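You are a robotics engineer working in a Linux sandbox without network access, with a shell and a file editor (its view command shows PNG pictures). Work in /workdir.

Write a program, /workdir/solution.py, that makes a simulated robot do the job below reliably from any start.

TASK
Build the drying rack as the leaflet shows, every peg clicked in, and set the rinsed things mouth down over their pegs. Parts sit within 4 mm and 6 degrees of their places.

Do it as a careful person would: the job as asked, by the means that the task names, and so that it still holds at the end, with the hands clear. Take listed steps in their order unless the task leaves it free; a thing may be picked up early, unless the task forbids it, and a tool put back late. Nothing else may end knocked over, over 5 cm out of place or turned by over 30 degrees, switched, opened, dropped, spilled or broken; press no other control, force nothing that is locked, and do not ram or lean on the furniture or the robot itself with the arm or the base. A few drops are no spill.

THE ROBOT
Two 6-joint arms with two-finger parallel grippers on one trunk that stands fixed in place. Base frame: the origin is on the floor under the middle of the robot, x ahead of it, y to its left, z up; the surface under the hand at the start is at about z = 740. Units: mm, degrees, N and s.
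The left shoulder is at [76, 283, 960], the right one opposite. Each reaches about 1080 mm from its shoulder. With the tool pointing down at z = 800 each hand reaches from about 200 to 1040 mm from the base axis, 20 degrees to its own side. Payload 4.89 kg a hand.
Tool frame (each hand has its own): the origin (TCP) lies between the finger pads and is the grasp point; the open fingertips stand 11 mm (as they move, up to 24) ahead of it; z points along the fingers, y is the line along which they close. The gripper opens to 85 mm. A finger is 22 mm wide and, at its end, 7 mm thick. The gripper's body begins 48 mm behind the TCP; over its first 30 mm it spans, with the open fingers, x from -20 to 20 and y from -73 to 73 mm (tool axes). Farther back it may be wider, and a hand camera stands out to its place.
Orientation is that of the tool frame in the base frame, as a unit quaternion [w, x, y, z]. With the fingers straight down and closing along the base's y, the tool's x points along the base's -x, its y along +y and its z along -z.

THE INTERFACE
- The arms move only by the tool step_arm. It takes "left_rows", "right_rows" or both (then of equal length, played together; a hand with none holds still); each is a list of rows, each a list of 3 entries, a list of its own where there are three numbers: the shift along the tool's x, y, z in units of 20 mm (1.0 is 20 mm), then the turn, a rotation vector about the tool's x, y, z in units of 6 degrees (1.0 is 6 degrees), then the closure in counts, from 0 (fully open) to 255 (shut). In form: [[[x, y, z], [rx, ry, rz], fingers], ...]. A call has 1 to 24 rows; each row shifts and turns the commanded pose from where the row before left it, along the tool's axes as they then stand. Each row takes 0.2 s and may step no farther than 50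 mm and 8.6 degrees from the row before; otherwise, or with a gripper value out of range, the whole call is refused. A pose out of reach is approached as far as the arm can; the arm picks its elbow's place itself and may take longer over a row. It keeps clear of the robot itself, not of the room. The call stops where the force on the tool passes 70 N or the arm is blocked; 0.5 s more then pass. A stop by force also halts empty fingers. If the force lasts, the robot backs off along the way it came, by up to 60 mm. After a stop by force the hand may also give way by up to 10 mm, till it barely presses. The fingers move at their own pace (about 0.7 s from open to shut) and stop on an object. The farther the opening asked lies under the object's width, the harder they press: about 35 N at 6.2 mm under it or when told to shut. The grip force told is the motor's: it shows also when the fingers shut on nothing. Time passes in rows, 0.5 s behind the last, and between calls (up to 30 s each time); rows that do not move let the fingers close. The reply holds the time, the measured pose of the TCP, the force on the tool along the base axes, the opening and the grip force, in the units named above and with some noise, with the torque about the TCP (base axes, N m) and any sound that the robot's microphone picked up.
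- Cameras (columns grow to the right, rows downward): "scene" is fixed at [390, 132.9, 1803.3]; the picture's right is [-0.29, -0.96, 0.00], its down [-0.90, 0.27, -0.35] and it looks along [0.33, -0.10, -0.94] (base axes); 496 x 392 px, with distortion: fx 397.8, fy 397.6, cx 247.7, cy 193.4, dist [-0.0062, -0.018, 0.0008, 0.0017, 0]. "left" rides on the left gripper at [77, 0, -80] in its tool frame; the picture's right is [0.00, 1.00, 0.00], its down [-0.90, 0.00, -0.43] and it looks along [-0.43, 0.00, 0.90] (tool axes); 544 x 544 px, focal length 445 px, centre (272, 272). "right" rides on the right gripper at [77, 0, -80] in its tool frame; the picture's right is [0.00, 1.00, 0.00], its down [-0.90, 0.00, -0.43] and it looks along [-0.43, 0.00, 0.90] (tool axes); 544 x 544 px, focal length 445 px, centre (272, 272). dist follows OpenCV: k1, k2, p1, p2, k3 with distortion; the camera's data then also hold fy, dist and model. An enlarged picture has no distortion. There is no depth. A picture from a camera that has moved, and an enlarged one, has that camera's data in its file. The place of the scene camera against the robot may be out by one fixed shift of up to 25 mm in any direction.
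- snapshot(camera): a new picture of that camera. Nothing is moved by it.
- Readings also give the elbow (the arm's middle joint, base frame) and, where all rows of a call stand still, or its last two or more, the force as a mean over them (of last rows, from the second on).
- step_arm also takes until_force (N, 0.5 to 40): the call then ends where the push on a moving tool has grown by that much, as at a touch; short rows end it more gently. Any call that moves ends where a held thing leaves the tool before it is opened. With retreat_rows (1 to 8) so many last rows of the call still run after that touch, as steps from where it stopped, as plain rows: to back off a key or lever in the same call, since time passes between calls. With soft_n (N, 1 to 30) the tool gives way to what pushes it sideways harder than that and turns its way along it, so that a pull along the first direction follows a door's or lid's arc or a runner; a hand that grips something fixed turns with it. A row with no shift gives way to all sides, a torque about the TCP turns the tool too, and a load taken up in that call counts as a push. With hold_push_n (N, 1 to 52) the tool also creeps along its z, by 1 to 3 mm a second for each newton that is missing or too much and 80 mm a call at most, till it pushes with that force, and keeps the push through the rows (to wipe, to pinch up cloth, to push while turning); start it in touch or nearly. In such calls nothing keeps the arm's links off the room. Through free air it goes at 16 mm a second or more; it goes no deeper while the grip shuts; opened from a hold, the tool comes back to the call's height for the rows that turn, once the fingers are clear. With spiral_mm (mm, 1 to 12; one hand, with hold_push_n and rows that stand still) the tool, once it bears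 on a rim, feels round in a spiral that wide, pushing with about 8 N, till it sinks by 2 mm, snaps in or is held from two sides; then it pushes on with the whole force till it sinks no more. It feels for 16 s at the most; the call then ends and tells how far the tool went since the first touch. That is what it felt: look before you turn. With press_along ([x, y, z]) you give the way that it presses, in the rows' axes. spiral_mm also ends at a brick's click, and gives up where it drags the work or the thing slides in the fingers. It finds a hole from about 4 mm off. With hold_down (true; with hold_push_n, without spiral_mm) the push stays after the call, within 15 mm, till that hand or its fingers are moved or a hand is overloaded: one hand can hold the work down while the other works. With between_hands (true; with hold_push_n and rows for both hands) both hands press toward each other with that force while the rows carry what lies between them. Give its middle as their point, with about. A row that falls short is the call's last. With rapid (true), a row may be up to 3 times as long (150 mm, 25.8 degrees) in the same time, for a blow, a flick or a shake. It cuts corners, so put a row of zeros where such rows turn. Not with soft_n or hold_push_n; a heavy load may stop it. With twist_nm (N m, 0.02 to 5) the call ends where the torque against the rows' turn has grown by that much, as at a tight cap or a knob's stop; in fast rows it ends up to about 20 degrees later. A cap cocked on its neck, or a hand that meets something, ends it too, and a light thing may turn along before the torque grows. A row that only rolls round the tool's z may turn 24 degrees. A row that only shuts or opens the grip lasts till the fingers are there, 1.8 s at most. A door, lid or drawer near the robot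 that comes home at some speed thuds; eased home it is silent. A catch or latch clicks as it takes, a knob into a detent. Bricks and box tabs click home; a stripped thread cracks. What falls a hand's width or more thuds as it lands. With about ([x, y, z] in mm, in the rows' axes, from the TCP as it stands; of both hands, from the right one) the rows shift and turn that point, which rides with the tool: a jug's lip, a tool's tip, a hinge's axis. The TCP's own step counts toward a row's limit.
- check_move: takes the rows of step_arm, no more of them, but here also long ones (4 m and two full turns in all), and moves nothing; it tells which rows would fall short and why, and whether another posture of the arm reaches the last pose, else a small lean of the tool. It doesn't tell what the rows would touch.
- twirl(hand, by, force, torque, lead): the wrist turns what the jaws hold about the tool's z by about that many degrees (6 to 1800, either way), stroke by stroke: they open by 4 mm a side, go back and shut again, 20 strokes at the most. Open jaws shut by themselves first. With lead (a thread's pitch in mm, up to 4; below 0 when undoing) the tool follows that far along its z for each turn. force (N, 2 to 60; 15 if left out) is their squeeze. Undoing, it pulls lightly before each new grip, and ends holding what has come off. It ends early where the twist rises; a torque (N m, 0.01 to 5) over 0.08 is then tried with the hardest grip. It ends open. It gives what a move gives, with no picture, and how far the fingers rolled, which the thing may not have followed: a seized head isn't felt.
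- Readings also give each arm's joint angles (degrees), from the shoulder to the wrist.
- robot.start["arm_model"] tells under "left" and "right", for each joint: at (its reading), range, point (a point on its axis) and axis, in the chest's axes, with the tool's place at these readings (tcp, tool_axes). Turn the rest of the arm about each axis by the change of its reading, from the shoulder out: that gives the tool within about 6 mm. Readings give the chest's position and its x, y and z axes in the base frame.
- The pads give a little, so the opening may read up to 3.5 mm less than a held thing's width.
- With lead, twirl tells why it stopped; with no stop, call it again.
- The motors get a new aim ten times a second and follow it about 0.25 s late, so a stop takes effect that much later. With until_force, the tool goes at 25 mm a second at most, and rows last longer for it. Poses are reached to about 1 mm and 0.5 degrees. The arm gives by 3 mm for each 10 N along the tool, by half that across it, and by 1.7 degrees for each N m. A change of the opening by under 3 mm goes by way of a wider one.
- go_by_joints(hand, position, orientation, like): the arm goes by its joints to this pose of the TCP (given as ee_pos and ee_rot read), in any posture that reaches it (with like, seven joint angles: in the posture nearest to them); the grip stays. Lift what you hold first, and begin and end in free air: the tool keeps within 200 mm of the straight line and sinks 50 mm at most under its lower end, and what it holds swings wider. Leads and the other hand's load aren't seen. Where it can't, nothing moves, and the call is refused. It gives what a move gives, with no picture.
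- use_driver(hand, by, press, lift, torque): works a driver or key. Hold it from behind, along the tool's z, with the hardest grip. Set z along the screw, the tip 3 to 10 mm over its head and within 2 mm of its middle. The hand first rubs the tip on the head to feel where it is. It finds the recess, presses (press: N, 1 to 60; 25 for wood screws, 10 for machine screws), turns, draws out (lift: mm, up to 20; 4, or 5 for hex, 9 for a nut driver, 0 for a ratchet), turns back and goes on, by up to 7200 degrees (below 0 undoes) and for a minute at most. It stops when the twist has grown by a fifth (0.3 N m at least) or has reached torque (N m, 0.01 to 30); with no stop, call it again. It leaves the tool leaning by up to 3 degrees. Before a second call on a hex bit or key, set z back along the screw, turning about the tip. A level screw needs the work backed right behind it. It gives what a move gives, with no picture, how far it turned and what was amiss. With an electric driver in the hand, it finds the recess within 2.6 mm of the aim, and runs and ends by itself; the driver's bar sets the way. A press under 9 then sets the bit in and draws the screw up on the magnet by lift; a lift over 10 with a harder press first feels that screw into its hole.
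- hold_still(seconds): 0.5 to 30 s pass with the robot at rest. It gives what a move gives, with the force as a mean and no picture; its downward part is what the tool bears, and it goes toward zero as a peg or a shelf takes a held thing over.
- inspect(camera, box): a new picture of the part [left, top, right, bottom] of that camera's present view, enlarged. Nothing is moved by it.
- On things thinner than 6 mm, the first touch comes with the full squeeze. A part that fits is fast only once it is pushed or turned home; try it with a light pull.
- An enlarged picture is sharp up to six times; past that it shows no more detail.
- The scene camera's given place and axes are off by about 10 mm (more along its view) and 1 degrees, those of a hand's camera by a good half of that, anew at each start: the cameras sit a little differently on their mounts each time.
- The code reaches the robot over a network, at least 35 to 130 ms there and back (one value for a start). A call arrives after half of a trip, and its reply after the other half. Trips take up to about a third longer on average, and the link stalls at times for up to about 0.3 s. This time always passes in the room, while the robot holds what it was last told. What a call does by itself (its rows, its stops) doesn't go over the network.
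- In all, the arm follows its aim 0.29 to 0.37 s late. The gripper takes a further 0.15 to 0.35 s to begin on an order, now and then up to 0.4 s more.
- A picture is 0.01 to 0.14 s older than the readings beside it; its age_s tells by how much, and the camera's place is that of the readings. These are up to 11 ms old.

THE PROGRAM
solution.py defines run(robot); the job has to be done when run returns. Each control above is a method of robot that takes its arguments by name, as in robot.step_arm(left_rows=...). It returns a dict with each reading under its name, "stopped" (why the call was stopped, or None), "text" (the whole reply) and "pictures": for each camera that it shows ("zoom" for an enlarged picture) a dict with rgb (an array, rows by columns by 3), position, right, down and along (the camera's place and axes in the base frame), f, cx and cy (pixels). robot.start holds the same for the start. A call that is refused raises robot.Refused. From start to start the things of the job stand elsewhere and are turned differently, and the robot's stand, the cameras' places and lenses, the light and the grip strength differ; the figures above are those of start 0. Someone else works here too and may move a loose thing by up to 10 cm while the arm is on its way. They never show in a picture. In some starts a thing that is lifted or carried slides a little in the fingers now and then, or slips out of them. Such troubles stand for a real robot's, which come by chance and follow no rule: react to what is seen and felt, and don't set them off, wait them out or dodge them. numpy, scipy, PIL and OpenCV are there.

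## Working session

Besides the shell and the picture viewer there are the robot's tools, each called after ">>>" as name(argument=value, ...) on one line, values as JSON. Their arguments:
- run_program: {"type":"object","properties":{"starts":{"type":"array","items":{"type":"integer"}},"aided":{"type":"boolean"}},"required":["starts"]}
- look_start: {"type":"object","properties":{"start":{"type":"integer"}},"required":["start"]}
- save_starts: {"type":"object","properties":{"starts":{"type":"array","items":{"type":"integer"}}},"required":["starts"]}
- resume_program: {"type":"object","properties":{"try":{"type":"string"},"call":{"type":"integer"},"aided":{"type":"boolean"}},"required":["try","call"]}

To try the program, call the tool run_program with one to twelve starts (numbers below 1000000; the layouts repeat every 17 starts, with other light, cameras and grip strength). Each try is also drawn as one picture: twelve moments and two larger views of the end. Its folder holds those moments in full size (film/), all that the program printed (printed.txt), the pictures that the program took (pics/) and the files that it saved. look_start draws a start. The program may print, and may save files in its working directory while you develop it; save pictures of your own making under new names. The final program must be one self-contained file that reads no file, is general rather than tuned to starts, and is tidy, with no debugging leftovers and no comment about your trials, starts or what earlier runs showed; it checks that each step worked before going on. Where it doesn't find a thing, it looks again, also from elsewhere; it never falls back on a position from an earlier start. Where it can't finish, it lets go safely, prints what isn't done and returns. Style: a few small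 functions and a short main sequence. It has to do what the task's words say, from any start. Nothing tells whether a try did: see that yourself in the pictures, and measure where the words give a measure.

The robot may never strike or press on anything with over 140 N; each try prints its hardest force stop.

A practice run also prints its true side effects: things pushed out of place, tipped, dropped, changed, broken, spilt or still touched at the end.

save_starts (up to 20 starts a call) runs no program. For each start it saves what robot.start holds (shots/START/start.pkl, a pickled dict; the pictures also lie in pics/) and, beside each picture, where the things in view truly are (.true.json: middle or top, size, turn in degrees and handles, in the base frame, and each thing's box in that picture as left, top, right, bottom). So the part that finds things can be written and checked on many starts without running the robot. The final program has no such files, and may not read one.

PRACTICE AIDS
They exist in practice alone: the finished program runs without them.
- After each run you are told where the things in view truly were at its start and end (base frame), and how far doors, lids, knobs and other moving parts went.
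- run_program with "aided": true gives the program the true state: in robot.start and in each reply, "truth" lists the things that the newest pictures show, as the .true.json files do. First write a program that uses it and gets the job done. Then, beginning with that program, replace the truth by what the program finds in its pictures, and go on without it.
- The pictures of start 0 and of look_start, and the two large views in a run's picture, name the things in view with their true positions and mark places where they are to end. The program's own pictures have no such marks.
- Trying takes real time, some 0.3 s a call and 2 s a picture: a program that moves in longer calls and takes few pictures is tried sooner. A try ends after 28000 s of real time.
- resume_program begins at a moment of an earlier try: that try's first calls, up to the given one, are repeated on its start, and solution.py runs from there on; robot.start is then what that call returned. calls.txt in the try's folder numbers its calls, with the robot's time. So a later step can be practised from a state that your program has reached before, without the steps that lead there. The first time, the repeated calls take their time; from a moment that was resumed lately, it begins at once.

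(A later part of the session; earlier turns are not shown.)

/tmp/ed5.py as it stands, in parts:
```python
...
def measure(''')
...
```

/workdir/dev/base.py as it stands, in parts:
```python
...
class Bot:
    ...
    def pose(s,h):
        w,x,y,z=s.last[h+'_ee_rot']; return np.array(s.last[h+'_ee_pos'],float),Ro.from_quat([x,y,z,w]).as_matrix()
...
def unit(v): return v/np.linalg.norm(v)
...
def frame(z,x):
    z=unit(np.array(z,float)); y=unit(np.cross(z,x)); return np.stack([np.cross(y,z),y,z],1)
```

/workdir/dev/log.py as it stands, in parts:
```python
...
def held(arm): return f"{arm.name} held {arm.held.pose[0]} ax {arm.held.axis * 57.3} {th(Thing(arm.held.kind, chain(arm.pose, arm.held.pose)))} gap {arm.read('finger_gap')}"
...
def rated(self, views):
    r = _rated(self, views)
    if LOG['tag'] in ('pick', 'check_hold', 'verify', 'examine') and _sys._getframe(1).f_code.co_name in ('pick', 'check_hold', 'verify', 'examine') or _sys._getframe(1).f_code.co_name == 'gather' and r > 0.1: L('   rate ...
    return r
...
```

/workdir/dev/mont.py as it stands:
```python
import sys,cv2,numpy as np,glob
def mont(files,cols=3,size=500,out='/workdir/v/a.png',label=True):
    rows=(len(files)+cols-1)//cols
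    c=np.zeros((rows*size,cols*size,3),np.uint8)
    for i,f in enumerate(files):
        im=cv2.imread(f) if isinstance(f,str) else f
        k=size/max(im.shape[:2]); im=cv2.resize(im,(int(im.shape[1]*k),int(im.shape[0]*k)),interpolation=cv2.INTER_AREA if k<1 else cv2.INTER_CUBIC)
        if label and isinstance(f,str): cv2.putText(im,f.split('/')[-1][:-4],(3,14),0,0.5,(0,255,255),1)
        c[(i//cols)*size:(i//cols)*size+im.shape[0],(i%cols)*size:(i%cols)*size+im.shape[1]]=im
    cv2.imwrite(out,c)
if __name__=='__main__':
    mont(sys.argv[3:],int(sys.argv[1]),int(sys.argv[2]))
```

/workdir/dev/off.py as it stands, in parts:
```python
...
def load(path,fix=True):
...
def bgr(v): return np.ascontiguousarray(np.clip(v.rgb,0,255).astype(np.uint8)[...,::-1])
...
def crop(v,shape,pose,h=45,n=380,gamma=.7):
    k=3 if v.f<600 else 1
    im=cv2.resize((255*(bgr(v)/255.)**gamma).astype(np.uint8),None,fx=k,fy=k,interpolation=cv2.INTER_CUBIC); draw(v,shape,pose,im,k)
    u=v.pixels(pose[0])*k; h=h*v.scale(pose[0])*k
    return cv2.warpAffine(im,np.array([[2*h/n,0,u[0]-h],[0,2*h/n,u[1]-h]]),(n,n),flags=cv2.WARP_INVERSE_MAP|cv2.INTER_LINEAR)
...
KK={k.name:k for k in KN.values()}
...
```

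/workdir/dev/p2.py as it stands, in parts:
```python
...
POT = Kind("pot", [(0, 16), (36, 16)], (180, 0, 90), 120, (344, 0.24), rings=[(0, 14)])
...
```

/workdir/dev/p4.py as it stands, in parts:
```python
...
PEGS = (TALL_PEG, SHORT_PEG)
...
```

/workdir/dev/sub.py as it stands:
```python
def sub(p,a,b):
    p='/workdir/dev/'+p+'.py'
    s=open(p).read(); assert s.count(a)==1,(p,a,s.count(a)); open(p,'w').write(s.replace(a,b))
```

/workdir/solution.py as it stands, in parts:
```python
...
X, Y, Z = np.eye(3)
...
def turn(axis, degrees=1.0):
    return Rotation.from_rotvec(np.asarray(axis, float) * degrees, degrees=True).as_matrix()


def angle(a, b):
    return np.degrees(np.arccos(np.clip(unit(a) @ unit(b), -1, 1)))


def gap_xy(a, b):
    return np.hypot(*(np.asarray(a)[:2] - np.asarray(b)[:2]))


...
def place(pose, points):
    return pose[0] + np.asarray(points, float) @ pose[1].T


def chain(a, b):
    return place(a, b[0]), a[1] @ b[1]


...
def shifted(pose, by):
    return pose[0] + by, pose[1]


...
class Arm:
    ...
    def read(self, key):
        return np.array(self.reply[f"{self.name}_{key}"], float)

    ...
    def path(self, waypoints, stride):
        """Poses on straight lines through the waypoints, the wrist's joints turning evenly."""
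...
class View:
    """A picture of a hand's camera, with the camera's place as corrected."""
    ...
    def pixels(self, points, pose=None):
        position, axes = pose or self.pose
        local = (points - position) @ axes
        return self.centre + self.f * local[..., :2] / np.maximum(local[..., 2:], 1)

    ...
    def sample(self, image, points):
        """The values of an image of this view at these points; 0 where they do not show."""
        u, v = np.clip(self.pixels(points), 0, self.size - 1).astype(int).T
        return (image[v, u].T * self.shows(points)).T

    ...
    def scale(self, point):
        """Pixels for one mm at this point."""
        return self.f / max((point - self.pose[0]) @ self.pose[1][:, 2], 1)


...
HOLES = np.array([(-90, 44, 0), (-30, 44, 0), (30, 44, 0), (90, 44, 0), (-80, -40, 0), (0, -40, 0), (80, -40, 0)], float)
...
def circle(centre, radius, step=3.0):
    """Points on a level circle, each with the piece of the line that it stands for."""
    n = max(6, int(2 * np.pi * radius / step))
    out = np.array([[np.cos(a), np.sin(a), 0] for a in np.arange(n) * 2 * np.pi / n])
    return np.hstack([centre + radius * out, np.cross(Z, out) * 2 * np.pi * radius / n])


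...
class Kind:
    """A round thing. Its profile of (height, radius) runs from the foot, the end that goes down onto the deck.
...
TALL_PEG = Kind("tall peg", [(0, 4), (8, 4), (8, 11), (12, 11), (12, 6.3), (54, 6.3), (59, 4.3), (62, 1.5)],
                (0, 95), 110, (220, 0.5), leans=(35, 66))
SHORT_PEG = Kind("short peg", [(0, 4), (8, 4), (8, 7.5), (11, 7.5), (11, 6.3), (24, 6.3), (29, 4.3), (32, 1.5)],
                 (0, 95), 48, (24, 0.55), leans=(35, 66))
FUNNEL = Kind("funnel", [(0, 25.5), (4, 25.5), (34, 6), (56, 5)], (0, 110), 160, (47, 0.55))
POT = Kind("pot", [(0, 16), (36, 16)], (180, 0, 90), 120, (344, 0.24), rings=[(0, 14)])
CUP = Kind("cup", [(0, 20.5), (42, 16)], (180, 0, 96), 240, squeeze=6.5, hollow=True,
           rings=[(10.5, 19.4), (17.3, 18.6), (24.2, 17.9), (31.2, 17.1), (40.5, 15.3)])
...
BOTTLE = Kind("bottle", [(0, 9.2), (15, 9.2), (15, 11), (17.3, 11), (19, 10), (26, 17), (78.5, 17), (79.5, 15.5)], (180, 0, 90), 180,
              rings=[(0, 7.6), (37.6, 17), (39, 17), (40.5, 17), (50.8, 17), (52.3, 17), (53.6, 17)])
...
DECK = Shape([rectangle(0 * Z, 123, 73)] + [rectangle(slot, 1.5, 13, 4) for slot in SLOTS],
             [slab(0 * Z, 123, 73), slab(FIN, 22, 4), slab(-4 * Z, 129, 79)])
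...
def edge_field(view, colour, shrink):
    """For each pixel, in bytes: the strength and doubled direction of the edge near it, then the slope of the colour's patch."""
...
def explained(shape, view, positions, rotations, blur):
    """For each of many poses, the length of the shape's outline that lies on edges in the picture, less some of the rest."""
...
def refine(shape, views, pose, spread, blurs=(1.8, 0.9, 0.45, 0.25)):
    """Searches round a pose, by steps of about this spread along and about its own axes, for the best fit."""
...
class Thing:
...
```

```bash
cd /workdir; cat >> dev/off.py <<'E'
_LC={}
def views_of(run,ns):
    if run not in _LC:
        d=pickle.load(open(f'/workdir/runs/{run}/log.pkl','rb')); files=[f for f in sorted(glob.glob(f'/workdir/runs/{run}/pics/*.png'),key=lambda f:int(os.path.basename(f).split('_')[0])) if not os.path.basename(f).startswith('000')]
        _LC.clear(); _LC[run]={v['n']:(v,f) for v,f in zip(d['views'],files[len(files)-len(d['views']):])}
    out=[]
    for n in ns:
        v,f=_LC[run][n]
        w=View({**v['pic'],'rgb':cv2.imread(f)[...,::-1]},types.SimpleNamespace(lens=v['lens'],balance=v['balance'])); w.__dict__.update(n=v['n'],tag=v['tag'],truth=v['truth'],hand=v['hand'],tool=v['pose'],held=v['held'],file=f); out.append(w)
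    return out
E
cat > /tmp/p1.py <<'E'
exec(open('dev/off.py').read())
C=[c for c in pickle.load(open('/tmp/closes.pkl','rb')) if c[3]=='pot']
S=[(c,views_of(c[0],c[2])) for c in C]
ims=[]
for c,V in S:
    ims+=[cv2.resize(crop(v,POT,(np.array(c[4]['centre'])+[0,0,1000],np.eye(3)),30,200) if 0 else cv2.getRectSubPix(bgr(v),(int(64*v.scale(np.array(c[4]['centre']))),)*2,tuple(map(float,v.pixels(np.array(c[4]['centre']))))),(180,180),interpolation=cv2.INTER_AREA) for v in V]
mont(ims,8,180)
E
python3 /tmp/p1.py
```

```text
(no output)
```

View /workdir/v/a.png

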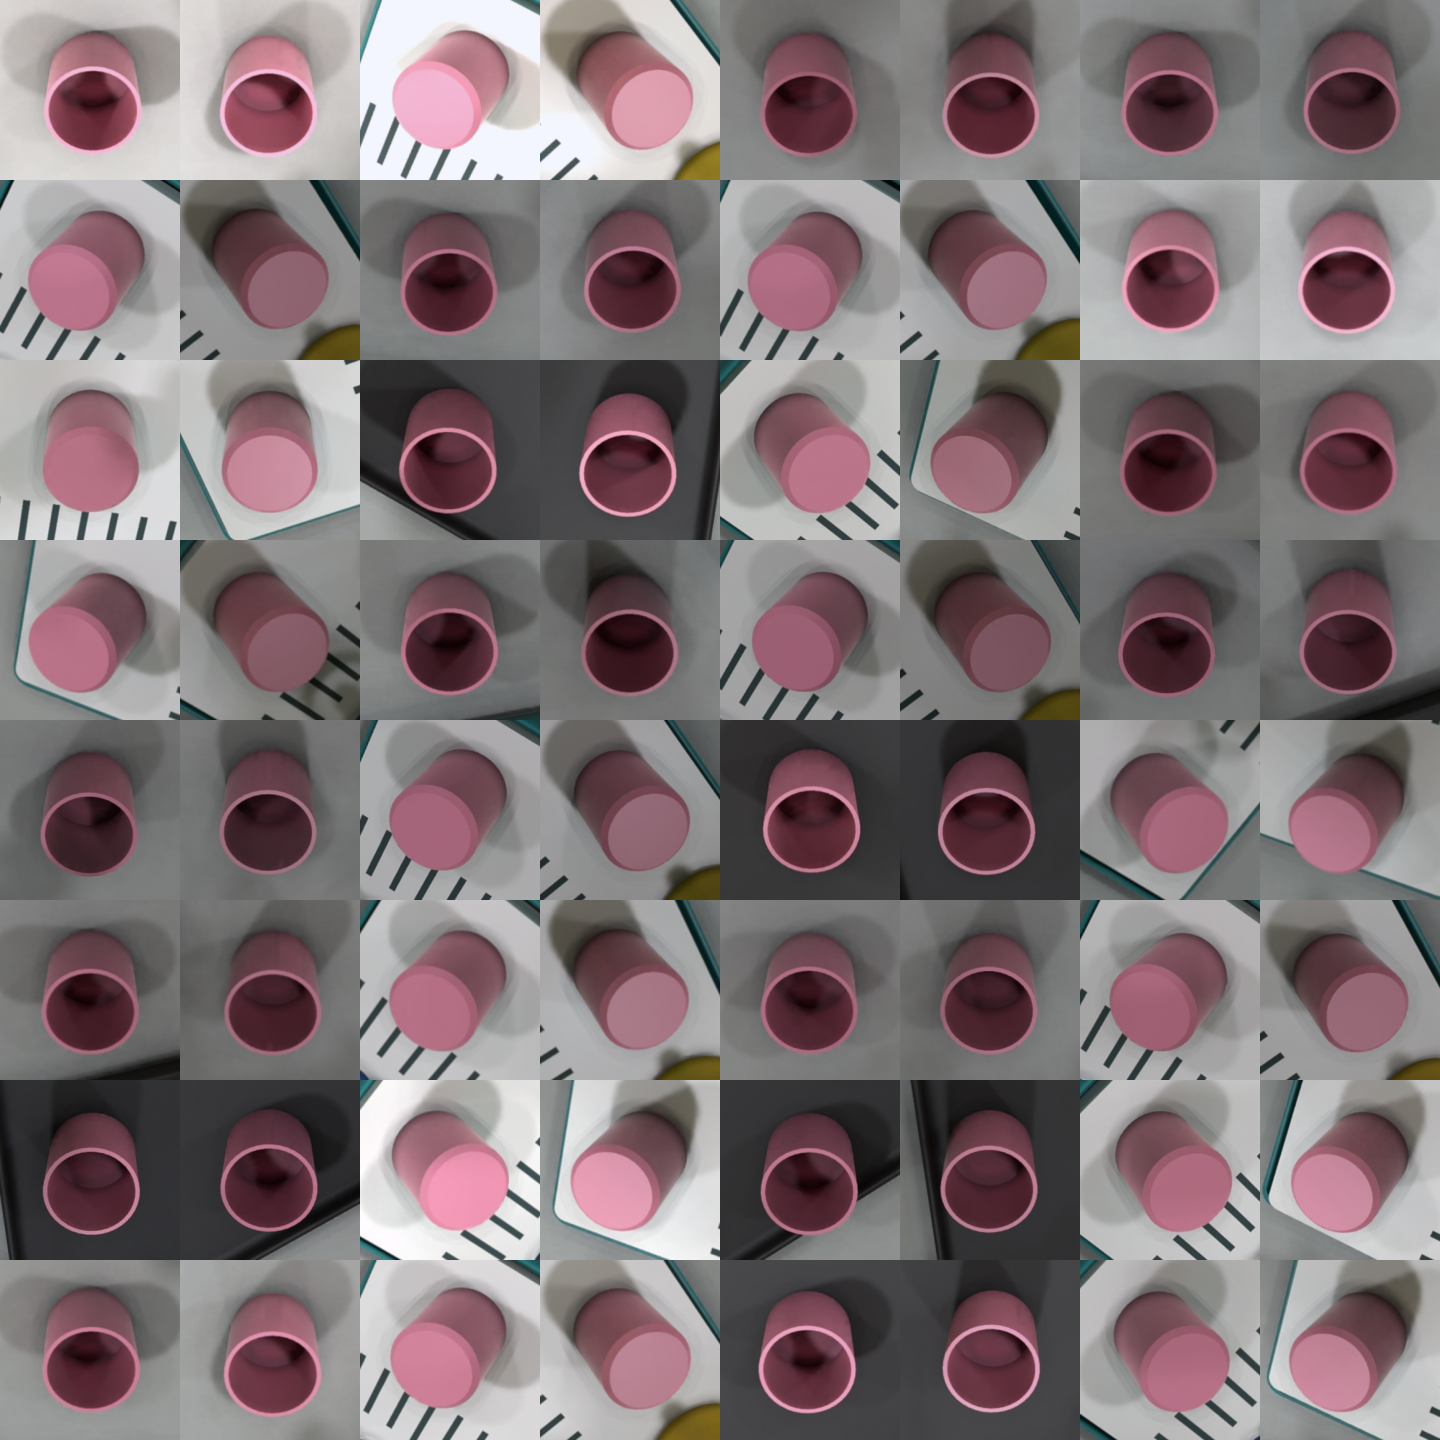

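```bash
cd /workdir; grep -h "spiral_mm" runs/02[3-6]_*/log.txt | cut -c1-200; cat > /tmp/p2.py <<'E'
exec(open('dev/off.py').read())
C=[c for c in pickle.load(open('/tmp/closes.pkl','rb')) if c[3]=='pot']
S=[(c,views_of(c[0],c[2])) for c in C]
def mk(h,r,ri,R=16): return Kind("pot", [(0, R), (h, R),(36,r)], (180, 0, 90), 120, (344, 0.24), rings=[(0, ri)])
for prm in [(35.99,16,14),(34,14,14),(34,14,14.4),(33.5,14,14.4),(34,14.5,14.4),(33,14,14.4),(34,13.5,14.4),(33.5,14,14.4,15.8)]:
    K=mk(*prm); res={0:[],180:[]}; flips=[]
    for c,V in S[::2]+S[1::6]:
        t=c[4]; up=t['tilt']<90; R=frame(-Z if up else Z)
        f=refine(K,V,(np.array(t['centre'],float),R),np.array([.7,.7,.7,0,0,0]),(0.45,0.25)); r=Thing(K,f).rated(V)
        g=refine(K,V,(np.array(t['centre'],float),frame(Z if up else -Z)),np.array([.7,.7,.7,0,0,0]),(0.45,0.25))
        res[180*up].append((r,Thing(K,g).rated(V),f[0][2]-t['centre'][2]))
    print(prm,{k:(np.round(np.mean(v,0),2),round(min(a/b for a,b,_ in v),2)) for k,v in res.items()})
for c,V in S:
    t=c[4]; p=np.array(t['centre'],float); out=[]
    for v in V:
        disc=np.vstack([circle(p+18*Z,r,2)[:,:3] for r in (3,6,9,12)])
        toward=unit((v.pose[0]-p)*[1,1,0]); wall=p+16*toward+np.arange(-12,12)[:,None]*Z
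        ring=circle(p+18*Z,15,2)[:,:3]
        g=v.gray; out+=[np.median(v.sample(g,disc))/np.median(v.sample(g,wall)),np.median(v.sample(g,disc))/np.median(v.sample(g,ring))]
    print(t['tilt'],np.round(out,2),end=' | ')
E
python3 /tmp/p2.py
```

```text
 654  1262s      > right {'hold_push_n': 5, 'spiral_mm': 5} [659.3 -53.8 912.5] F [ 0.6 -0.7  5.7] gap 33.2 | the right tool went since the first touch: [-4.6, 2.1, 0.2]
 846  1667s      > right {'hold_push_n': 5, 'spiral_mm': 5} [655.8 -52.5 915.4] F [1.1 0.4 5.5] gap 33.2 | the right tool went since the first touch: [-4.7, 2.2, 0.4]
1030  2060s      > right {'hold_push_n': 5, 'spiral_mm': 5} [663.3 -50.1 917.7] F [-1.1 -0.4  4.2] gap 33.1 | the right tool went since the first touch: [2.2, 4.9, 0.3]
 664  1173s      > right {'hold_push_n': 5, 'spiral_mm': 5} [ 568.3 -163.9  824.7] F [ 1.1 -0.8  5. ] gap 31.9 | the right tool went since the first touch: [-4.6, 2.4, 0.5]
(35.99, 16, 14) {0: (array([ 0.61,  0.52, -1.92]), np.float64(1.12)), 180: (array([0.83, 0.78, 0.49]), np.float64(1.01))}
(34, 14, 14) {0: (array([0.79, 0.66, 0.27]), np.float64(1.1)), 180: (array([0.9 , 0.82, 0.17]), np.float64(1.04))}
(34, 14, 14.4) {0: (array([0.79, 0.61, 0.27]), np.float64(1.17)), 180: (array([0.91, 0.82, 0.08]), np.float64(1.04))}
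(33.5, 14, 14.4) {0: (array([0.82, 0.64, 0.61]), np.float64(1.18)), 180: (array([0.9 , 0.8 , 0.07]), np.float64(1.1))}
(34, 14.5, 14.4) {0: (array([0.74, 0.61, 0.29]), np.float64(1.14)), 180: (array([0.91, 0.83, 0.06]), np.float64(1.03))}
(33, 14, 14.4) {0: (array([0.81, 0.65, 0.93]), np.float64(1.18)), 180: (array([0.88, 0.79, 0.  ]), np.float64(1.07))}
(34, 13.5, 14.4) {0: (array([0.71, 0.61, 0.15]), np.float64(1.09)), 180: (array([0.91, 0.83, 0.07]), np.float64(1.05))}
(33.5, 14, 14.4, 15.8) {0: (array([0.83, 0.65, 0.66]), np.float64(1.17)), 180: (array([0.79, 0.71, 0.2 ]), np.float64(0.96))}
0 [0.59 0.35 0.65 0.56] | 180 [1.43 1.05 1.82 1.08] | 0 [0.62 0.48 0.75 0.4 ] | 0 [0.65 0.39 0.59 0.39] | 180 [1.38 1.03 1.9  1.24] | 0 [0.61 0.39 0.57 0.39] | 180 [1.45 1.07 1.87 0.98] | 0 [0.57 0.38 0.55 0.35] | 180 [1.22 1.04 1.68 1.23] | 0 [0.75 0.4  0.66 0.35] | 180 [1.56 1.12 2.02 1.19] | 0 [0.59 0.32 0.65 0.45] | 180 [1.69 1.09 1.45 1.24] | 0 [0.54 0.31 0.62 0.28] | 180 [1.48 1.07 1.75 1.26] | 0 [0.66 0.37 0.58 0.35] | 0 [0.63 0.37 0.59 0.35] | 180 [1.52 1.1  1.78 1.36] | 0 [0.62 0.45 0.75 0.7 ] | 180 [1.59 1.03 2.38 1.22] | 0 [0.58 0.34 0.66 0.44] | 180 [1.54 1.09 2.13 1.3 ] | 0 [0.62 0.39 0.65 0.37] | 180 [1.28 1.02 1.95 1.29] | 0 [0.76 0.41 0.78 0.44] | 180 [1.55 1.05 2.35 1.25] | 0 [0.77 0.36 0.7  0.36] | 180 [1.55 1.07 2.14 1.25] | 0 [0.66 0.41 0.66 0.5 ] | 180 [1.5  1.01 1.74 1.21] | 0 [0.74 0.36 0.77 0.47] | 180 [1.55 1.1  2.25 1.27] | 
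```

```bash
cd /workdir; python3 - <<'E'
exec(open('dev/sub.py').read())
sub('p2','''POT = Kind("pot", [(0, 16), (36, 16)], (180, 0, 90), 120, (344, 0.24), rings=[(0, 14)])''','''POT = Kind("pot", [(0, 16), (33.7, 16), (36, 14)], (180, 0, 90), 110, (344, 0.24), rings=[(0, 14.4)])''')
E
cat > /tmp/h3.py <<'E'
exec(open('dev/off.py').read())
import time
rows=pickle.load(open('/tmp/holds.pkl','rb'))
def A(kind,views,pose):
    views, spread = (views, (1.5, 0.7, 2, 1, 3, 0)) if len(views)>1 else (views * 2, (0, 0.7, 2, 1, 0, 0))
    fits = [Thing(kind, refine(kind, views, shifted(pose, -slide * Z), np.array(spread))) for slide in (0, 6)]
    seen = max(fits, key=lambda fit: fit.rated(views))
    return seen.pose if seen.rated(views) > 0.25 else pose
def P(kind,views,pose): return pose
def mkB(s2,s1,blurs,slides=(0,3,6),pen=0.02,least=0.15):
    def B(kind,views,pose):
        views, spread = (views, s2) if len(views)>1 else (views * 2, s1)
        fits = [Thing(kind, refine(kind, views, shifted(pose, -slide * Z), np.array(spread), blurs)) for slide in slides]
        sc=lambda fit: fit.rated(views)*(1-pen*(np.linalg.norm(fit.pose[0]-pose[0])+angle(fit.axis,pose[1][:,2])/2))
        seen = max(fits+[Thing(kind,pose)], key=sc)
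        return seen.pose if seen.rated(views) > least else pose
    return B
VAR=dict(P=P,A=A,B=mkB((1,0.7,1,2,2,0),(0,0.7,1,2,0,0),(0.45,0.25)),C=mkB((1,0.7,1,2,2,0),(0,0.7,1,2,0,0),(0.9,0.45,0.25)),D=mkB((1,0.7,1,2,2,0),(1,0.7,1,2,2,0),(0.45,0.25)))
if len(sys.argv)>2: exec(sys.argv[2])
res={}
rng=np.random.default_rng(1)
cnt={}
for r in rows:
    k=r[2]; key=(k,len(r[1])); cnt[key]=cnt.get(key,0)+1
    if k not in sys.argv[1].split(',') or abs(r[4])>90: continue
    if k in('bottle','tall peg','short peg') and cnt[key]%{'bottle':4,'tall peg':2,'short peg':2}[k]: continue
    V=views_of(r[0],r[1]); v=V[0]; h=v.held[v.hand=='right']; kind=KK[k]; pose=chain(h[2],h[1]); t=r[-1]
    tt=t['tilt'] if kind in (*PEGS,FUNNEL) else 180-t['tilt']
    for slip in (0,5):
        g=-Z-(-Z@h[2][1][:,1])*h[2][1][:,1]
        p0=shifted(pose,-slip*unit(g))
        for n,f in VAR.items():
            q=f(kind,V,p0); e=(q[0]-np.array(t['centre']))
            res.setdefault((k,len(V),slip,n),[]).append((np.linalg.norm(e),abs(angle(q[1][:,2],Z)-tt),np.hypot(*e[:2])))
    edge_field.cache_clear()
for k in sorted(res):
    a=np.array(res[k]); print(k,len(a),'pos',np.round(np.percentile(a[:,0],[50,90,100]),1),'xy',np.round(np.percentile(a[:,2],[50,90,100]),1),'tilt',np.round(np.percentile(a[:,1],[50,90,100]),1))
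E
(time python3 /tmp/h3.py cup,pot,funnel > /tmp/o1.txt) 2>&1 | grep real & (python3 /tmp/h3.py "bottle,tall peg,short peg" > /tmp/o2.txt); wait; cat /tmp/o1.txt /tmp/o2.txt
```

```text
real	2m40.250s
('cup', 1, 0, 'A') 15 pos [1.4 2.9 5.1] xy [0.7 2.2 3. ] tilt [0.6 1.1 6.2]
('cup', 1, 0, 'B') 15 pos [1.4 2.9 5.1] xy [0.7 2.3 3. ] tilt [0.7 1.2 6.2]
('cup', 1, 0, 'C') 15 pos [1.4 2.9 5.1] xy [0.6 2.3 3. ] tilt [0.6 1.1 6.2]
('cup', 1, 0, 'D') 15 pos [1.4 3.2 4.7] xy [1.1 1.9 2.8] tilt [0.4 1.1 6.1]
('cup', 1, 0, 'P') 15 pos [1.3 3.3 5.9] xy [0.6 2.3 3.2] tilt [0.6 1.4 6.3]
('cup', 1, 5, 'A') 15 pos [1.3 2.8 4.7] xy [0.6 2.1 2.9] tilt [0.6 1.2 6.2]
('cup', 1, 5, 'B') 15 pos [1.3 2.9 4.7] xy [0.7 2.1 3. ] tilt [0.7 1.1 6.2]
('cup', 1, 5, 'C') 15 pos [1.3 2.9 4.7] xy [0.6 2.1 3. ] tilt [0.6 1.2 6.2]
('cup', 1, 5, 'D') 15 pos [1.4 3.2 3.8] xy [1.2 1.9 2.2] tilt [0.4 1.1 5.9]
('cup', 1, 5, 'P') 15 pos [6.  6.3 7.6] xy [0.6 2.3 3.2] tilt [0.6 1.4 6.3]
('cup', 2, 0, 'A') 30 pos [1.1 3.4 6.6] xy [1.  3.2 6. ] tilt [ 1.1  2.8 14.8]
('cup', 2, 0, 'B') 30 pos [1.  2.5 6.3] xy [0.9 2.4 5.6] tilt [0.8 2.3 3.5]
('cup', 2, 0, 'C') 30 pos [1.1 2.6 6.6] xy [0.9 2.5 6. ] tilt [1.  2.3 3.5]
('cup', 2, 0, 'D') 30 pos [1.  3.  6.3] xy [0.9 2.9 5.5] tilt [0.9 2.  6. ]
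('cup', 2, 0, 'P') 30 pos [1.3 3.  5.7] xy [1.2 2.8 5.2] tilt [1.  3.4 5.2]
('cup', 2, 5, 'A') 30 pos [1.1 3.4 6.6] xy [1.  3.2 6. ] tilt [ 1.2  2.8 14.8]
('cup', 2, 5, 'B') 30 pos [1.4 6.4 7.6] xy [1.1 5.7 7.3] tilt [0.8 1.6 2. ]
('cup', 2, 5, 'C') 30 pos [1.2 3.7 7.1] xy [1.  3.7 6.9] tilt [0.8 2.7 6.3]
('cup', 2, 5, 'D') 30 pos [1.2 4.  7.6] xy [1.  3.7 7.3] tilt [ 0.8  2.4 12.2]
('cup', 2, 5, 'P') 30 pos [5.8 7.1 7.6] xy [3.9 5.7 7.3] tilt [1.  3.4 5.2]
('funnel', 1, 0, 'A') 15 pos [1.3 2.  4.1] xy [0.9 1.4 1.5] tilt [0.6 1.1 1.7]
('funnel', 1, 0, 'B') 15 pos [1.3 2.5 4.1] xy [0.9 1.4 1.4] tilt [0.7 1.2 2.6]
('funnel', 1, 0, 'C') 15 pos [1.3 2.1 4.1] xy [0.9 1.4 1.4] tilt [0.6 1.1 1.5]
('funnel', 1, 0, 'D') 15 pos [2.5 3.1 3.5] xy [1.2 1.9 2.7] tilt [0.8 1.6 1.9]
('funnel', 1, 0, 'P') 15 pos [0.9 2.5 5.2] xy [0.8 1.4 1.4] tilt [0.7 0.9 0.9]
('funnel', 1, 5, 'A') 15 pos [1.3 2.  4.1] xy [0.9 1.4 1.4] tilt [0.5 1.1 1.5]
('funnel', 1, 5, 'B') 15 pos [1.4 2.5 4.1] xy [1.1 1.4 1.4] tilt [0.7 1.5 2.6]
('funnel', 1, 5, 'C') 15 pos [1.3 2.2 4.1] xy [1.  1.4 1.4] tilt [0.7 1.1 1.5]
('funnel', 1, 5, 'D') 15 pos [2.5 3.1 3.5] xy [1.2 1.9 2.7] tilt [0.6 1.5 1.7]
('funnel', 1, 5, 'P') 15 pos [ 5.   5.4 10.1] xy [0.8 1.4 1.4] tilt [0.7 0.9 0.9]
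('pot', 1, 0, 'A') 15 pos [0.9 1.9 2.2] xy [0.8 1.4 1.7] tilt [0.3 1.2 2.5]
('pot', 1, 0, 'B') 15 pos [0.9 2.3 4.6] xy [0.8 1.7 2.2] tilt [0.4 2.  3.1]
('pot', 1, 0, 'C') 15 pos [0.9 1.9 2.4] xy [0.8 1.5 1.7] tilt [0.3 1.3 2.3]
('pot', 1, 0, 'D') 15 pos [1.  1.4 2.5] xy [0.8 1.2 2.2] tilt [0.3 0.5 6. ]
('pot', 1, 0, 'P') 15 pos [2.3 4.  4.6] xy [1.4 2.  2.3] tilt [0.9 2.6 3.1]
('pot', 1, 5, 'A') 15 pos [0.8 1.7 2.2] xy [0.8 1.4 1.6] tilt [0.3 1.2 2.4]
('pot', 1, 5, 'B') 15 pos [0.8 1.9 2.3] xy [0.8 1.5 2. ] tilt [0.1 1.1 1.4]
('pot', 1, 5, 'C') 15 pos [0.8 1.8 2.3] xy [0.8 1.4 1.7] tilt [0.3 1.3 2.6]
('pot', 1, 5, 'D') 15 pos [1.  1.4 1.6] xy [0.8 1.2 1.6] tilt [0.3 0.5 0.5]
('pot', 1, 5, 'P') 15 pos [3.3 4.7 5.3] xy [1.3 2.  2.3] tilt [0.9 2.6 3.1]
('pot', 2, 0, 'A') 30 pos [1.  1.7 2.8] xy [0.8 1.5 2.7] tilt [0.4 1.4 3.4]
('pot', 2, 0, 'B') 30 pos [0.9 1.4 2. ] xy [0.8 1.3 1.9] tilt [0.3 0.8 1.6]
('pot', 2, 0, 'C') 30 pos [1.  1.7 2.8] xy [0.8 1.5 2.7] tilt [0.4 1.1 3.3]
('pot', 2, 0, 'D') 30 pos [1.  1.5 1.9] xy [0.8 1.4 1.9] tilt [0.3 0.8 1.5]
('pot', 2, 0, 'P') 30 pos [1.3 2.  4. ] xy [1.1 1.8 3.8] tilt [0.3 1.7 3.8]
('pot', 2, 5, 'A') 30 pos [0.9 1.7 2.9] xy [0.8 1.5 2.9] tilt [0.4 1.4 3.1]
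('pot', 2, 5, 'B') 30 pos [1.  1.7 2.6] xy [0.8 1.5 2.6] tilt [0.3 0.9 3.1]
('pot', 2, 5, 'C') 30 pos [1.  1.7 2.9] xy [0.8 1.5 2.9] tilt [0.4 1.2 3.1]
('pot', 2, 5, 'D') 30 pos [1.  1.7 2.4] xy [0.8 1.5 2.3] tilt [0.3 1.1 3.2]
('pot', 2, 5, 'P') 30 pos [4.8 5.6 6.7] xy [2.8 4.9 6.1] tilt [0.3 1.7 3.8]
('bottle', 1, 0, 'A') 15 pos [1.1 3.4 5. ] xy [0.8 1.1 2.1] tilt [0.3 1.2 2.4]
('bottle', 1, 0, 'B') 15 pos [1.2 3.3 3.8] xy [0.8 1.  1.9] tilt [0.2 0.6 2.3]
('bottle', 1, 0, 'C') 15 pos [1.1 3.3 5. ] xy [0.9 1.1 1.9] tilt [0.3 1.7 2.4]
('bottle', 1, 0, 'D') 15 pos [1.2 3.4 4.3] xy [1.1 1.6 1.8] tilt [0.3 0.8 1.8]
('bottle', 1, 0, 'P') 15 pos [1.1 1.9 2.4] xy [0.8 1.3 1.8] tilt [0.3 0.9 2.3]
('bottle', 1, 5, 'A') 15 pos [1.1 3.1 5. ] xy [0.8 1.1 2. ] tilt [0.3 1.4 2.4]
('bottle', 1, 5, 'B') 15 pos [1.2 3.  4.9] xy [0.8 1.  1.8] tilt [0.2 1.5 2.4]
('bottle', 1, 5, 'C') 15 pos [1.2 3.1 5.1] xy [0.8 1.1 1.9] tilt [0.3 1.6 2.4]
('bottle', 1, 5, 'D') 15 pos [0.8 1.7 2.2] xy [0.8 1.3 1.7] tilt [0.4 0.8 1.8]
('bottle', 1, 5, 'P') 15 pos [4.4 5.5 6.4] xy [0.8 1.3 1.8] tilt [0.3 0.9 2.3]
('bottle', 2, 0, 'A') 30 pos [1.  1.5 2.1] xy [0.9 1.5 2.1] tilt [0.3 0.8 1.1]
('bottle', 2, 0, 'B') 30 pos [0.9 1.5 2.1] xy [0.8 1.5 2.1] tilt [0.4 0.9 1.1]
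('bottle', 2, 0, 'C') 30 pos [1.  1.5 2.1] xy [0.9 1.5 2.1] tilt [0.4 0.9 1.1]
('bottle', 2, 0, 'D') 30 pos [1.  1.7 2.7] xy [0.8 1.7 2.3] tilt [0.3 0.9 1.2]
('bottle', 2, 0, 'P') 30 pos [1.1 2.  2.6] xy [0.9 1.7 2.4] tilt [0.5 1.5 2.3]
('bottle', 2, 5, 'A') 30 pos [1.  1.5 2.1] xy [0.9 1.5 2.1] tilt [0.4 0.9 1.1]
('bottle', 2, 5, 'B') 30 pos [0.9 1.7 2.9] xy [0.8 1.6 2.5] tilt [0.3 0.9 1.2]
('bottle', 2, 5, 'C') 30 pos [1.  1.5 2.9] xy [0.9 1.5 2.6] tilt [0.3 0.8 1.1]
('bottle', 2, 5, 'D') 30 pos [0.9 1.5 2.9] xy [0.8 1.5 2.5] tilt [0.3 0.9 1.1]
('bottle', 2, 5, 'P') 30 pos [5.1 6.5 6.7] xy [3.1 4.1 5.5] tilt [0.5 1.5 2.3]
('short peg', 1, 0, 'A') 22 pos [1.5 2.4 2.7] xy [0.8 1.3 1.6] tilt [0.6 1.  5.4]
('short peg', 1, 0, 'B') 22 pos [1.4 1.9 2.6] xy [0.8 1.2 1.4] tilt [0.5 2.2 3.9]
('short peg', 1, 0, 'C') 22 pos [1.4 2.1 2.6] xy [0.9 1.3 1.6] tilt [0.5 3.5 5.5]
('short peg', 1, 0, 'D') 22 pos [2.9 6.1 6.6] xy [1.6 3.2 4.7] tilt [2.6 4.6 5.2]
('short peg', 1, 0, 'P') 22 pos [1.6 2.5 2.7] xy [0.6 1.1 1.3] tilt [0.6 0.8 1.1]
('short peg', 1, 5, 'A') 22 pos [5.5 6.8 7.6] xy [0.8 1.2 1.6] tilt [0.6 1.  5.5]
('short peg', 1, 5, 'B') 22 pos [1.3 2.5 6.7] xy [0.8 1.2 1.4] tilt [0.6 2.5 3.8]
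('short peg', 1, 5, 'C') 22 pos [1.4 2.6 6.7] xy [0.8 1.3 1.6] tilt [0.6 3.5 5.4]
('short peg', 1, 5, 'D') 22 pos [3.8 6.1 7.6] xy [2.  3.4 4.3] tilt [3.3 5.3 6.3]
('short peg', 1, 5, 'P') 22 pos [6.5 7.4 7.6] xy [0.6 1.1 1.3] tilt [0.6 0.8 1.1]
('short peg', 2, 0, 'A') 10 pos [1.1 1.2 1.7] xy [0.7 1.1 1.6] tilt [1.  2.2 2.8]
('short peg', 2, 0, 'B') 10 pos [1.  1.5 1.7] xy [0.7 1.3 1.6] tilt [1.2 3.  4.1]
('short peg', 2, 0, 'C') 10 pos [1.  1.5 1.7] xy [0.6 1.3 1.6] tilt [1.  1.5 2.8]
('short peg', 2, 0, 'D') 10 pos [1.  1.5 1.7] xy [0.8 1.3 1.6] tilt [1.1 2.5 2.8]
('short peg', 2, 0, 'P') 10 pos [1.1 1.7 1.7] xy [0.7 1.1 1.6] tilt [1.  1.4 2.1]
('short peg', 2, 5, 'A') 10 pos [5.6 5.9 6.1] xy [2.3 3.2 3.2] tilt [1.  2.2 2.9]
('short peg', 2, 5, 'B') 10 pos [1.1 1.9 5.5] xy [0.7 1.3 1.6] tilt [1.1 3.2 4.1]
('short peg', 2, 5, 'C') 10 pos [1.  5.6 5.8] xy [0.7 2.2 2.4] tilt [1.1 1.5 2.9]
('short peg', 2, 5, 'D') 10 pos [1.1 5.6 5.8] xy [0.8 2.2 2.4] tilt [1.1 3.1 4. ]
('short peg', 2, 5, 'P') 10 pos [5.7 6.1 6.4] xy [2.4 3.2 3.2] tilt [1.  1.4 2.1]
('tall peg', 1, 0, 'A') 30 pos [1.4 2.2 3. ] xy [0.9 1.5 2.6] tilt [0.8 3.2 4.9]
('tall peg', 1, 0, 'B') 30 pos [1.2 1.7 3.6] xy [0.7 1.4 1.5] tilt [0.6 1.5 2.1]
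('tall peg', 1, 0, 'C') 30 pos [1.3 2.2 3.6] xy [0.8 1.5 2.4] tilt [0.7 2.7 5.4]
('tall peg', 1, 0, 'D') 30 pos [1.7 2.5 3.5] xy [1.1 2.  2.2] tilt [0.8 1.8 2.8]
('tall peg', 1, 0, 'P') 30 pos [0.8 1.6 2.1] xy [0.6 1.3 1.5] tilt [0.5 0.8 1.5]
('tall peg', 1, 5, 'A') 30 pos [1.4 2.6 3. ] xy [0.9 2.1 2.6] tilt [1.  3.7 4.9]
('tall peg', 1, 5, 'B') 30 pos [1.2 1.7 3.6] xy [0.7 1.4 1.5] tilt [0.6 1.5 2.1]
('tall peg', 1, 5, 'C') 30 pos [1.3 2.2 3.6] xy [0.9 1.5 2.1] tilt [0.6 2.7 5.2]
('tall peg', 1, 5, 'D') 30 pos [1.8 2.7 4.7] xy [1.1 2.1 2.3] tilt [0.7 2.4 4.8]
('tall peg', 1, 5, 'P') 30 pos [5.4 6.3 6.7] xy [0.6 1.3 1.5] tilt [0.5 0.8 1.5]
('tall peg', 2, 0, 'A') 9 pos [0.7 1.3 1.8] xy [0.3 1.1 1.2] tilt [0.3 0.8 0.8]
('tall peg', 2, 0, 'B') 9 pos [0.6 1.1 1.1] xy [0.3 0.9 1. ] tilt [0.3 0.8 0.8]
('tall peg', 2, 0, 'C') 9 pos [0.6 1.2 1.3] xy [0.3 0.9 1. ] tilt [0.6 0.9 1.1]
('tall peg', 2, 0, 'D') 9 pos [0.6 1.2 1.3] xy [0.3 0.9 1. ] tilt [0.4 0.8 0.8]
('tall peg', 2, 0, 'P') 9 pos [0.9 1.7 1.8] xy [0.7 1.2 1.3] tilt [0.3 0.7 1.2]
('tall peg', 2, 5, 'A') 9 pos [0.7 2.2 6.3] xy [0.3 1.4 2.9] tilt [0.3 0.8 0.8]
('tall peg', 2, 5, 'B') 9 pos [0.6 1.1 1.1] xy [0.3 1.  1.1] tilt [0.4 0.7 0.8]
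('tall peg', 2, 5, 'C') 9 pos [0.6 1.2 1.3] xy [0.3 0.9 1. ] tilt [0.6 0.9 1.1]
('tall peg', 2, 5, 'D') 9 pos [0.6 1.2 1.3] xy [0.3 0.9 1. ] tilt [0.4 0.8 0.8]
('tall peg', 2, 5, 'P') 9 pos [5.5 6.3 6.3] xy [2.5 3.2 3.4] tilt [0.3 0.7 1.2]
```

```bash
cd /workdir; cat > /tmp/v1.py <<'E'
exec(open('dev/off.py').read())
import re
C=[c for c in pickle.load(open('/tmp/closes.pkl','rb')) if c[1]=='verify' and c[3] in sys.argv[1].split(',')]
if len(sys.argv)>2: exec(sys.argv[2])
res={}
for c in C:
    V=views_of(c[0],c[2]); kind=KK[c[3]]; t=c[4]; p=np.array(t['centre'],float)
    last=None
    for l in open(f'/workdir/runs/{c[0]}/log.txt'):
        m=re.match(r' *(\d+) +\d+s +\= deck \[(.*?)\] yaw (\S+)',l)
        if m and int(m[1])<c[2][0]: last=(np.array(m[2].split(),float),turn(Z,float(m[3])))
    dt=[x for v in V for x in v.truth if x['name']=='peg deck']
    holes=place(last,HOLES); h=np.argmin(np.linalg.norm(holes[:,:2]-p[:2],axis=1))
    FO={TALL_PEG: -8, SHORT_PEG: -8, BOTTLE: 4, CUP: 0, FUNNEL: 0, POT: 0}
    goal=chain(last,(HOLES[h]+(FO[kind]+kind.length/2)*Z,np.eye(3)))
    seen=measure(kind,V,goal); free=Thing(kind,refine(kind,V,seen.pose,np.array([.7,.7,.7,2,2,0]),(0.45,0.25)))
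    new=refine(DECK,V,last,np.array([1,1,0,0,0,0.2]),(0.9,0.45,0.25))
    tt=min(t['tilt'],180-t['tilt'])
    res.setdefault(c[3],[]).append((gap_xy(seen.pose[0],p),seen.pose[0][2]-p[2],angle(seen.axis,Z)-tt,gap_xy(free.pose[0],p),angle(free.axis,Z)-tt,gap_xy(place(new,HOLES[h]),holes[h]),gap_xy(seen.pose[0],goal[0]),gap_xy(seen.pose[0],place(new,HOLES[h])),gap_xy(last[0],dt[0]['centre']) if dt else 0,gap_xy(new[0],dt[0]['centre']) if dt else 0,seen.rated(V)))
    edge_field.cache_clear()
for k,a in res.items():
    a=np.array(a); print(k,len(a))
    for i,n in enumerate('xy z tilt freexy freetilt deckshift off_old off_new deck_old deck_new rated'.split()): print('   ',n,np.round(np.percentile(a[:,i],[0,10,50,90,100]),1 if i<10 else 2))
E
python3 /tmp/v1.py cup,pot,funnel,"short peg" > /tmp/o1.txt & python3 /tmp/v1.py "bottle,tall peg" > /tmp/o2.txt; wait; cat /tmp/o1.txt /tmp/o2.txt
```

```text
short peg 48
    xy [0.1 0.2 0.6 1.1 1.5]
    z [0.5 0.7 1.1 1.6 2.1]
    tilt [-2.  -1.  -1.   0.   0.1]
    freexy [0.1 0.2 0.6 1.1 1.5]
    freetilt [-0.8 -0.3  0.3  0.7  1.5]
    deckshift [0.1 0.2 0.5 1.  3.9]
    off_old [0.1 0.2 0.6 1.1 1.2]
    off_new [0.  0.1 0.2 0.9 4.2]
    deck_old [0.1 0.3 0.7 1.3 1.9]
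    deck_new [0.3 0.3 0.7 1.3 4.7]
    rated [0.76 0.79 0.84 0.9  0.95]
cup 15
    xy [0.  0.2 0.5 1.  1.2]
    z [0.4 0.4 0.9 1.3 1.4]
    tilt [0. 0. 0. 0. 0.]
    freexy [0.  0.2 0.5 1.  1. ]
    freetilt [0.  0.2 0.3 0.9 1.9]
    deckshift [0.2 0.2 0.4 1.6 2.7]
    off_old [0.3 0.5 1.1 2.4 7.8]
    off_new [0.2 0.3 0.9 3.1 7.6]
    deck_old [0.1 0.2 0.6 0.9 1. ]
    deck_new [0.3 0.4 0.5 2.  2.8]
    rated [0.86 0.95 1.02 1.14 1.18]
funnel 15
    xy [2.  2.4 2.9 4.1 4.6]
    z [-3.7 -3.3 -2.9 -2.6 -2.3]
    tilt [6.1 6.5 7.1 8.1 8.7]
    freexy [2.1 2.6 3.3 4.5 4.6]
    freetilt [6.4 6.6 7.9 8.2 8.8]
    deckshift [0.1 0.1 0.6 1.8 2.4]
    off_old [2.8 2.9 3.6 5.  5.2]
    off_new [2.5 2.9 3.9 5.4 5.7]
    deck_old [0.2 0.4 0.9 1.4 1.5]
    deck_new [0.4 0.5 1.3 2.4 2.7]
    rated [0.72 0.75 0.79 0.85 0.86]
pot 15
    xy [0.1 0.2 0.6 1.1 1.5]
    z [-0.2 -0.   0.4  0.9  0.9]
    tilt [0. 0. 0. 0. 0.]
    freexy [0.2 0.2 0.6 1.1 1.5]
    freetilt [0.1 0.2 0.2 0.5 0.7]
    deckshift [0.1 0.1 0.3 0.4 0.4]
    off_old [0.1 0.4 0.5 2.2 2.8]
    off_new [0.2 0.3 0.8 2.3 2.8]
    deck_old [0.2 0.3 0.7 1.  1.6]
    deck_new [0.3 0.3 0.7 1.1 1.4]
    rated [0.73 0.75 0.91 1.01 1.05]
tall peg 64
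    xy [0.  0.3 0.6 1.  1.4]
    z [-0.2  0.1  0.8  1.2  1.7]
    tilt [-1.  -1.  -0.   0.3  0.7]
    freexy [0.  0.3 0.6 1.  1.3]
    freetilt [-0.6 -0.4  0.1  0.7  0.9]
    deckshift [0.1 0.3 0.7 1.4 1.6]
    off_old [0.1 0.2 0.6 1.3 1.9]
    off_new [0.  0.3 0.8 1.5 2.7]
    deck_old [0.1 0.3 0.7 1.3 1.6]
    deck_new [0.  0.3 0.9 1.6 2.3]
    rated [0.64 0.73 0.79 0.84 0.86]
bottle 62
    xy [0.  0.3 0.6 1.1 1.6]
    z [-1.  -0.6 -0.1  0.3  0.7]
    tilt [-2.  -1.   0.   0.   0.4]
    freexy [0.1 0.3 0.6 1.  1.2]
    freetilt [-0.8 -0.5  0.2  0.4  0.7]
    deckshift [0.1 0.2 0.6 1.3 2.4]
    off_old [0.2 0.3 1.  2.  5. ]
    off_new [0.2 0.5 1.1 1.8 3.8]
    deck_old [0.1 0.3 0.7 1.2 2.2]
    deck_new [0.1 0.3 0.8 1.7 1.9]
    rated [0.78 0.84 0.98 1.17 1.23]
```

```bash
cd /workdir; cat > /tmp/f1.py <<'E'
exec(open('dev/off.py').read())
C=[c for c in pickle.load(open('/tmp/closes.pkl','rb')) if c[3]=='funnel']
ims=[]
for c in C[:2]+C[10:11]:
    V=views_of(c[0],c[2]); print(c[4])
    ims+=[crop(v,FUNNEL,(np.array(c[4]['centre'],float),np.eye(3)),36,480) for v in V]
mont(ims,3,480)
E
python3 /tmp/f1.py
```

```text
{'name': 'yellow funnel', 'centre': [948.0, -388.0, 768.0], 'size': [51.0, 51.0, 56.0], 'yaw': -131.0, 'tilt': 0, 'foot_top_z': [740.0, 796.0]}
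{'name': 'yellow funnel', 'centre': [676.0, -90.0, 788.0], 'size': [51.0, 51.0, 56.0], 'yaw': -111.0, 'tilt': 0, 'foot_top_z': [760.0, 816.0]}
{'name': 'yellow funnel', 'centre': [674.0, -594.0, 768.0], 'size': [51.0, 51.0, 56.0], 'yaw': -20.0, 'tilt': 0, 'foot_top_z': [740.0, 796.0]}
```

View /workdir/v/a.png

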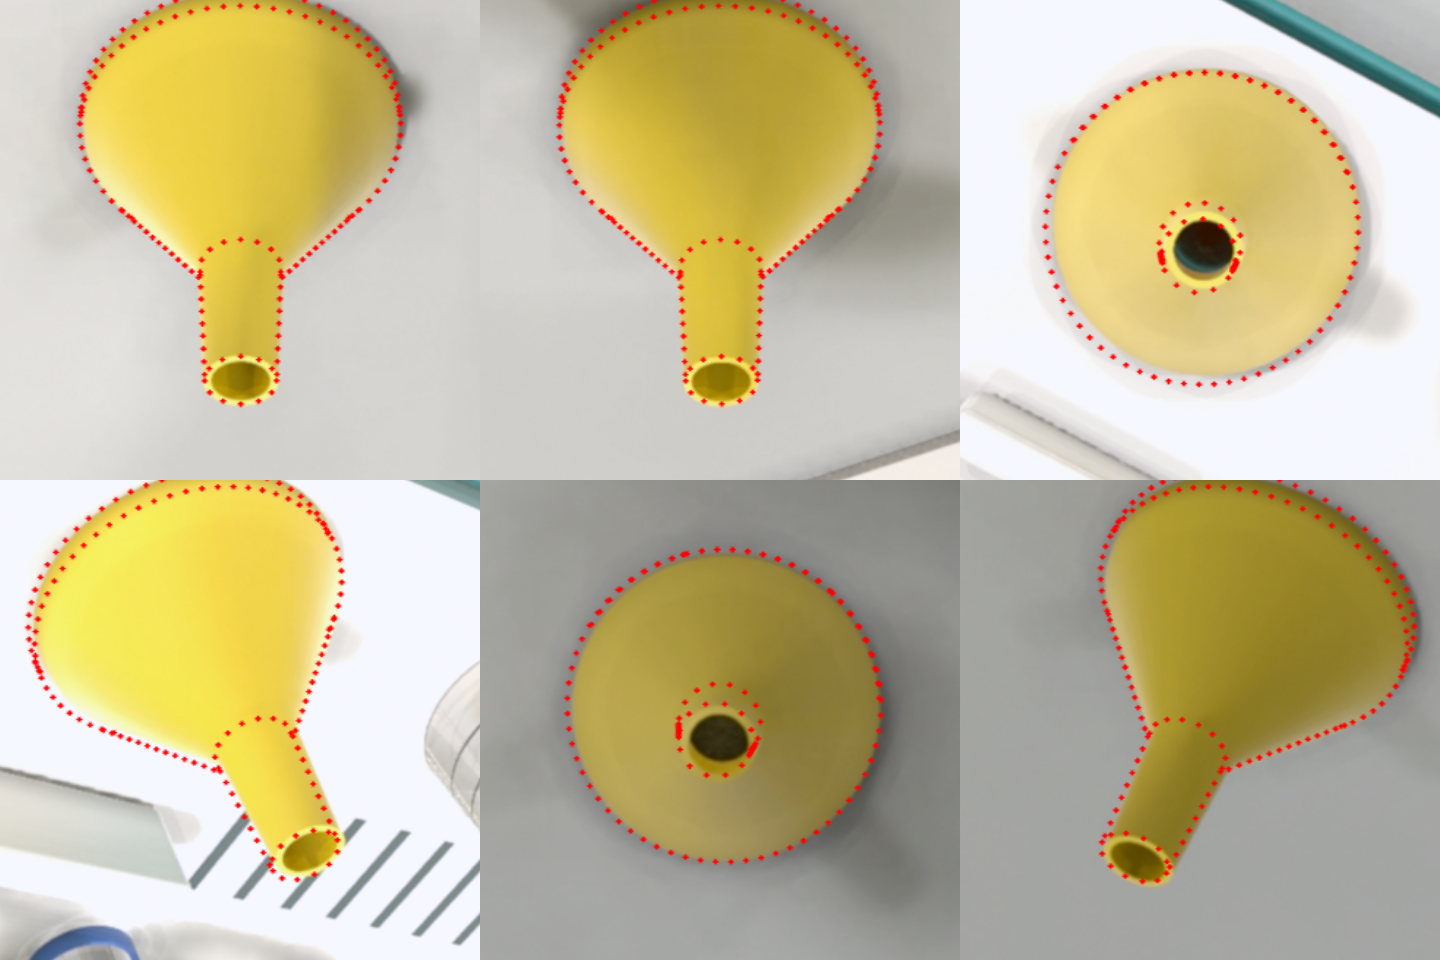

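```bash
cd /workdir; cat > /tmp/f2.py <<'E'
exec(open('dev/off.py').read())
C=[c for c in pickle.load(open('/tmp/closes.pkl','rb')) if c[3]=='funnel']
ims=[]
for c in [c for c in C if c[1]=='verify'][:3]:
    V=views_of(c[0],c[2]); p=(np.array(c[4]['centre'],float),np.eye(3))
    a=refine(FUNNEL,V,p,np.array([1,1,1,0,0,0]),(0.45,0.25)); b=measure(FUNNEL,V,p).pose
    for q in(a,b): print([(round(float(explained(FUNNEL,v,q[0][None],q[1][None],0.5)[0])),round(angle(v.pose[0]-q[0],q[1][:,2]))) for v in V],q[0]-p[0])
    ims+=[crop(v,FUNNEL,b,42,480) for v in V]
mont(ims,3,480)
for t in range(0,40,2):
    o=FUNNEL.looks[t//2]; l=np.linalg.norm(o[3:6],axis=0); print(t,round(float(l.sum())),round(float((l*abs(o[6])).sum())),end=' | ')
E
python3 /tmp/f2.py
```

```text
[(86, 4), (103, 48)] [-0.71  0.38  0.16]
[(123, 13), (131, 57)] [ 1.51  3.54 -3.75]
[(90, 6), (138, 49)] [ 0.3  -0.69  0.03]
[(120, 13), (141, 56)] [ 1.83  1.76 -2.7 ]
[(88, 6), (138, 49)] [ 1.28 -0.53  0.7 ]
[(120, 14), (148, 57)] [ 2.53 -3.83 -2.74]
0 184 145 | 2 208 145 | 4 210 145 | 6 222 149 | 8 223 149 | 10 225 150 | 12 227 150 | 14 230 151 | 16 232 152 | 18 229 152 | 20 229 159 | 22 231 160 | 24 234 169 | 26 237 172 | 28 241 173 | 30 244 177 | 32 248 185 | 34 272 206 | 36 283 217 | 38 288 221 | 
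```

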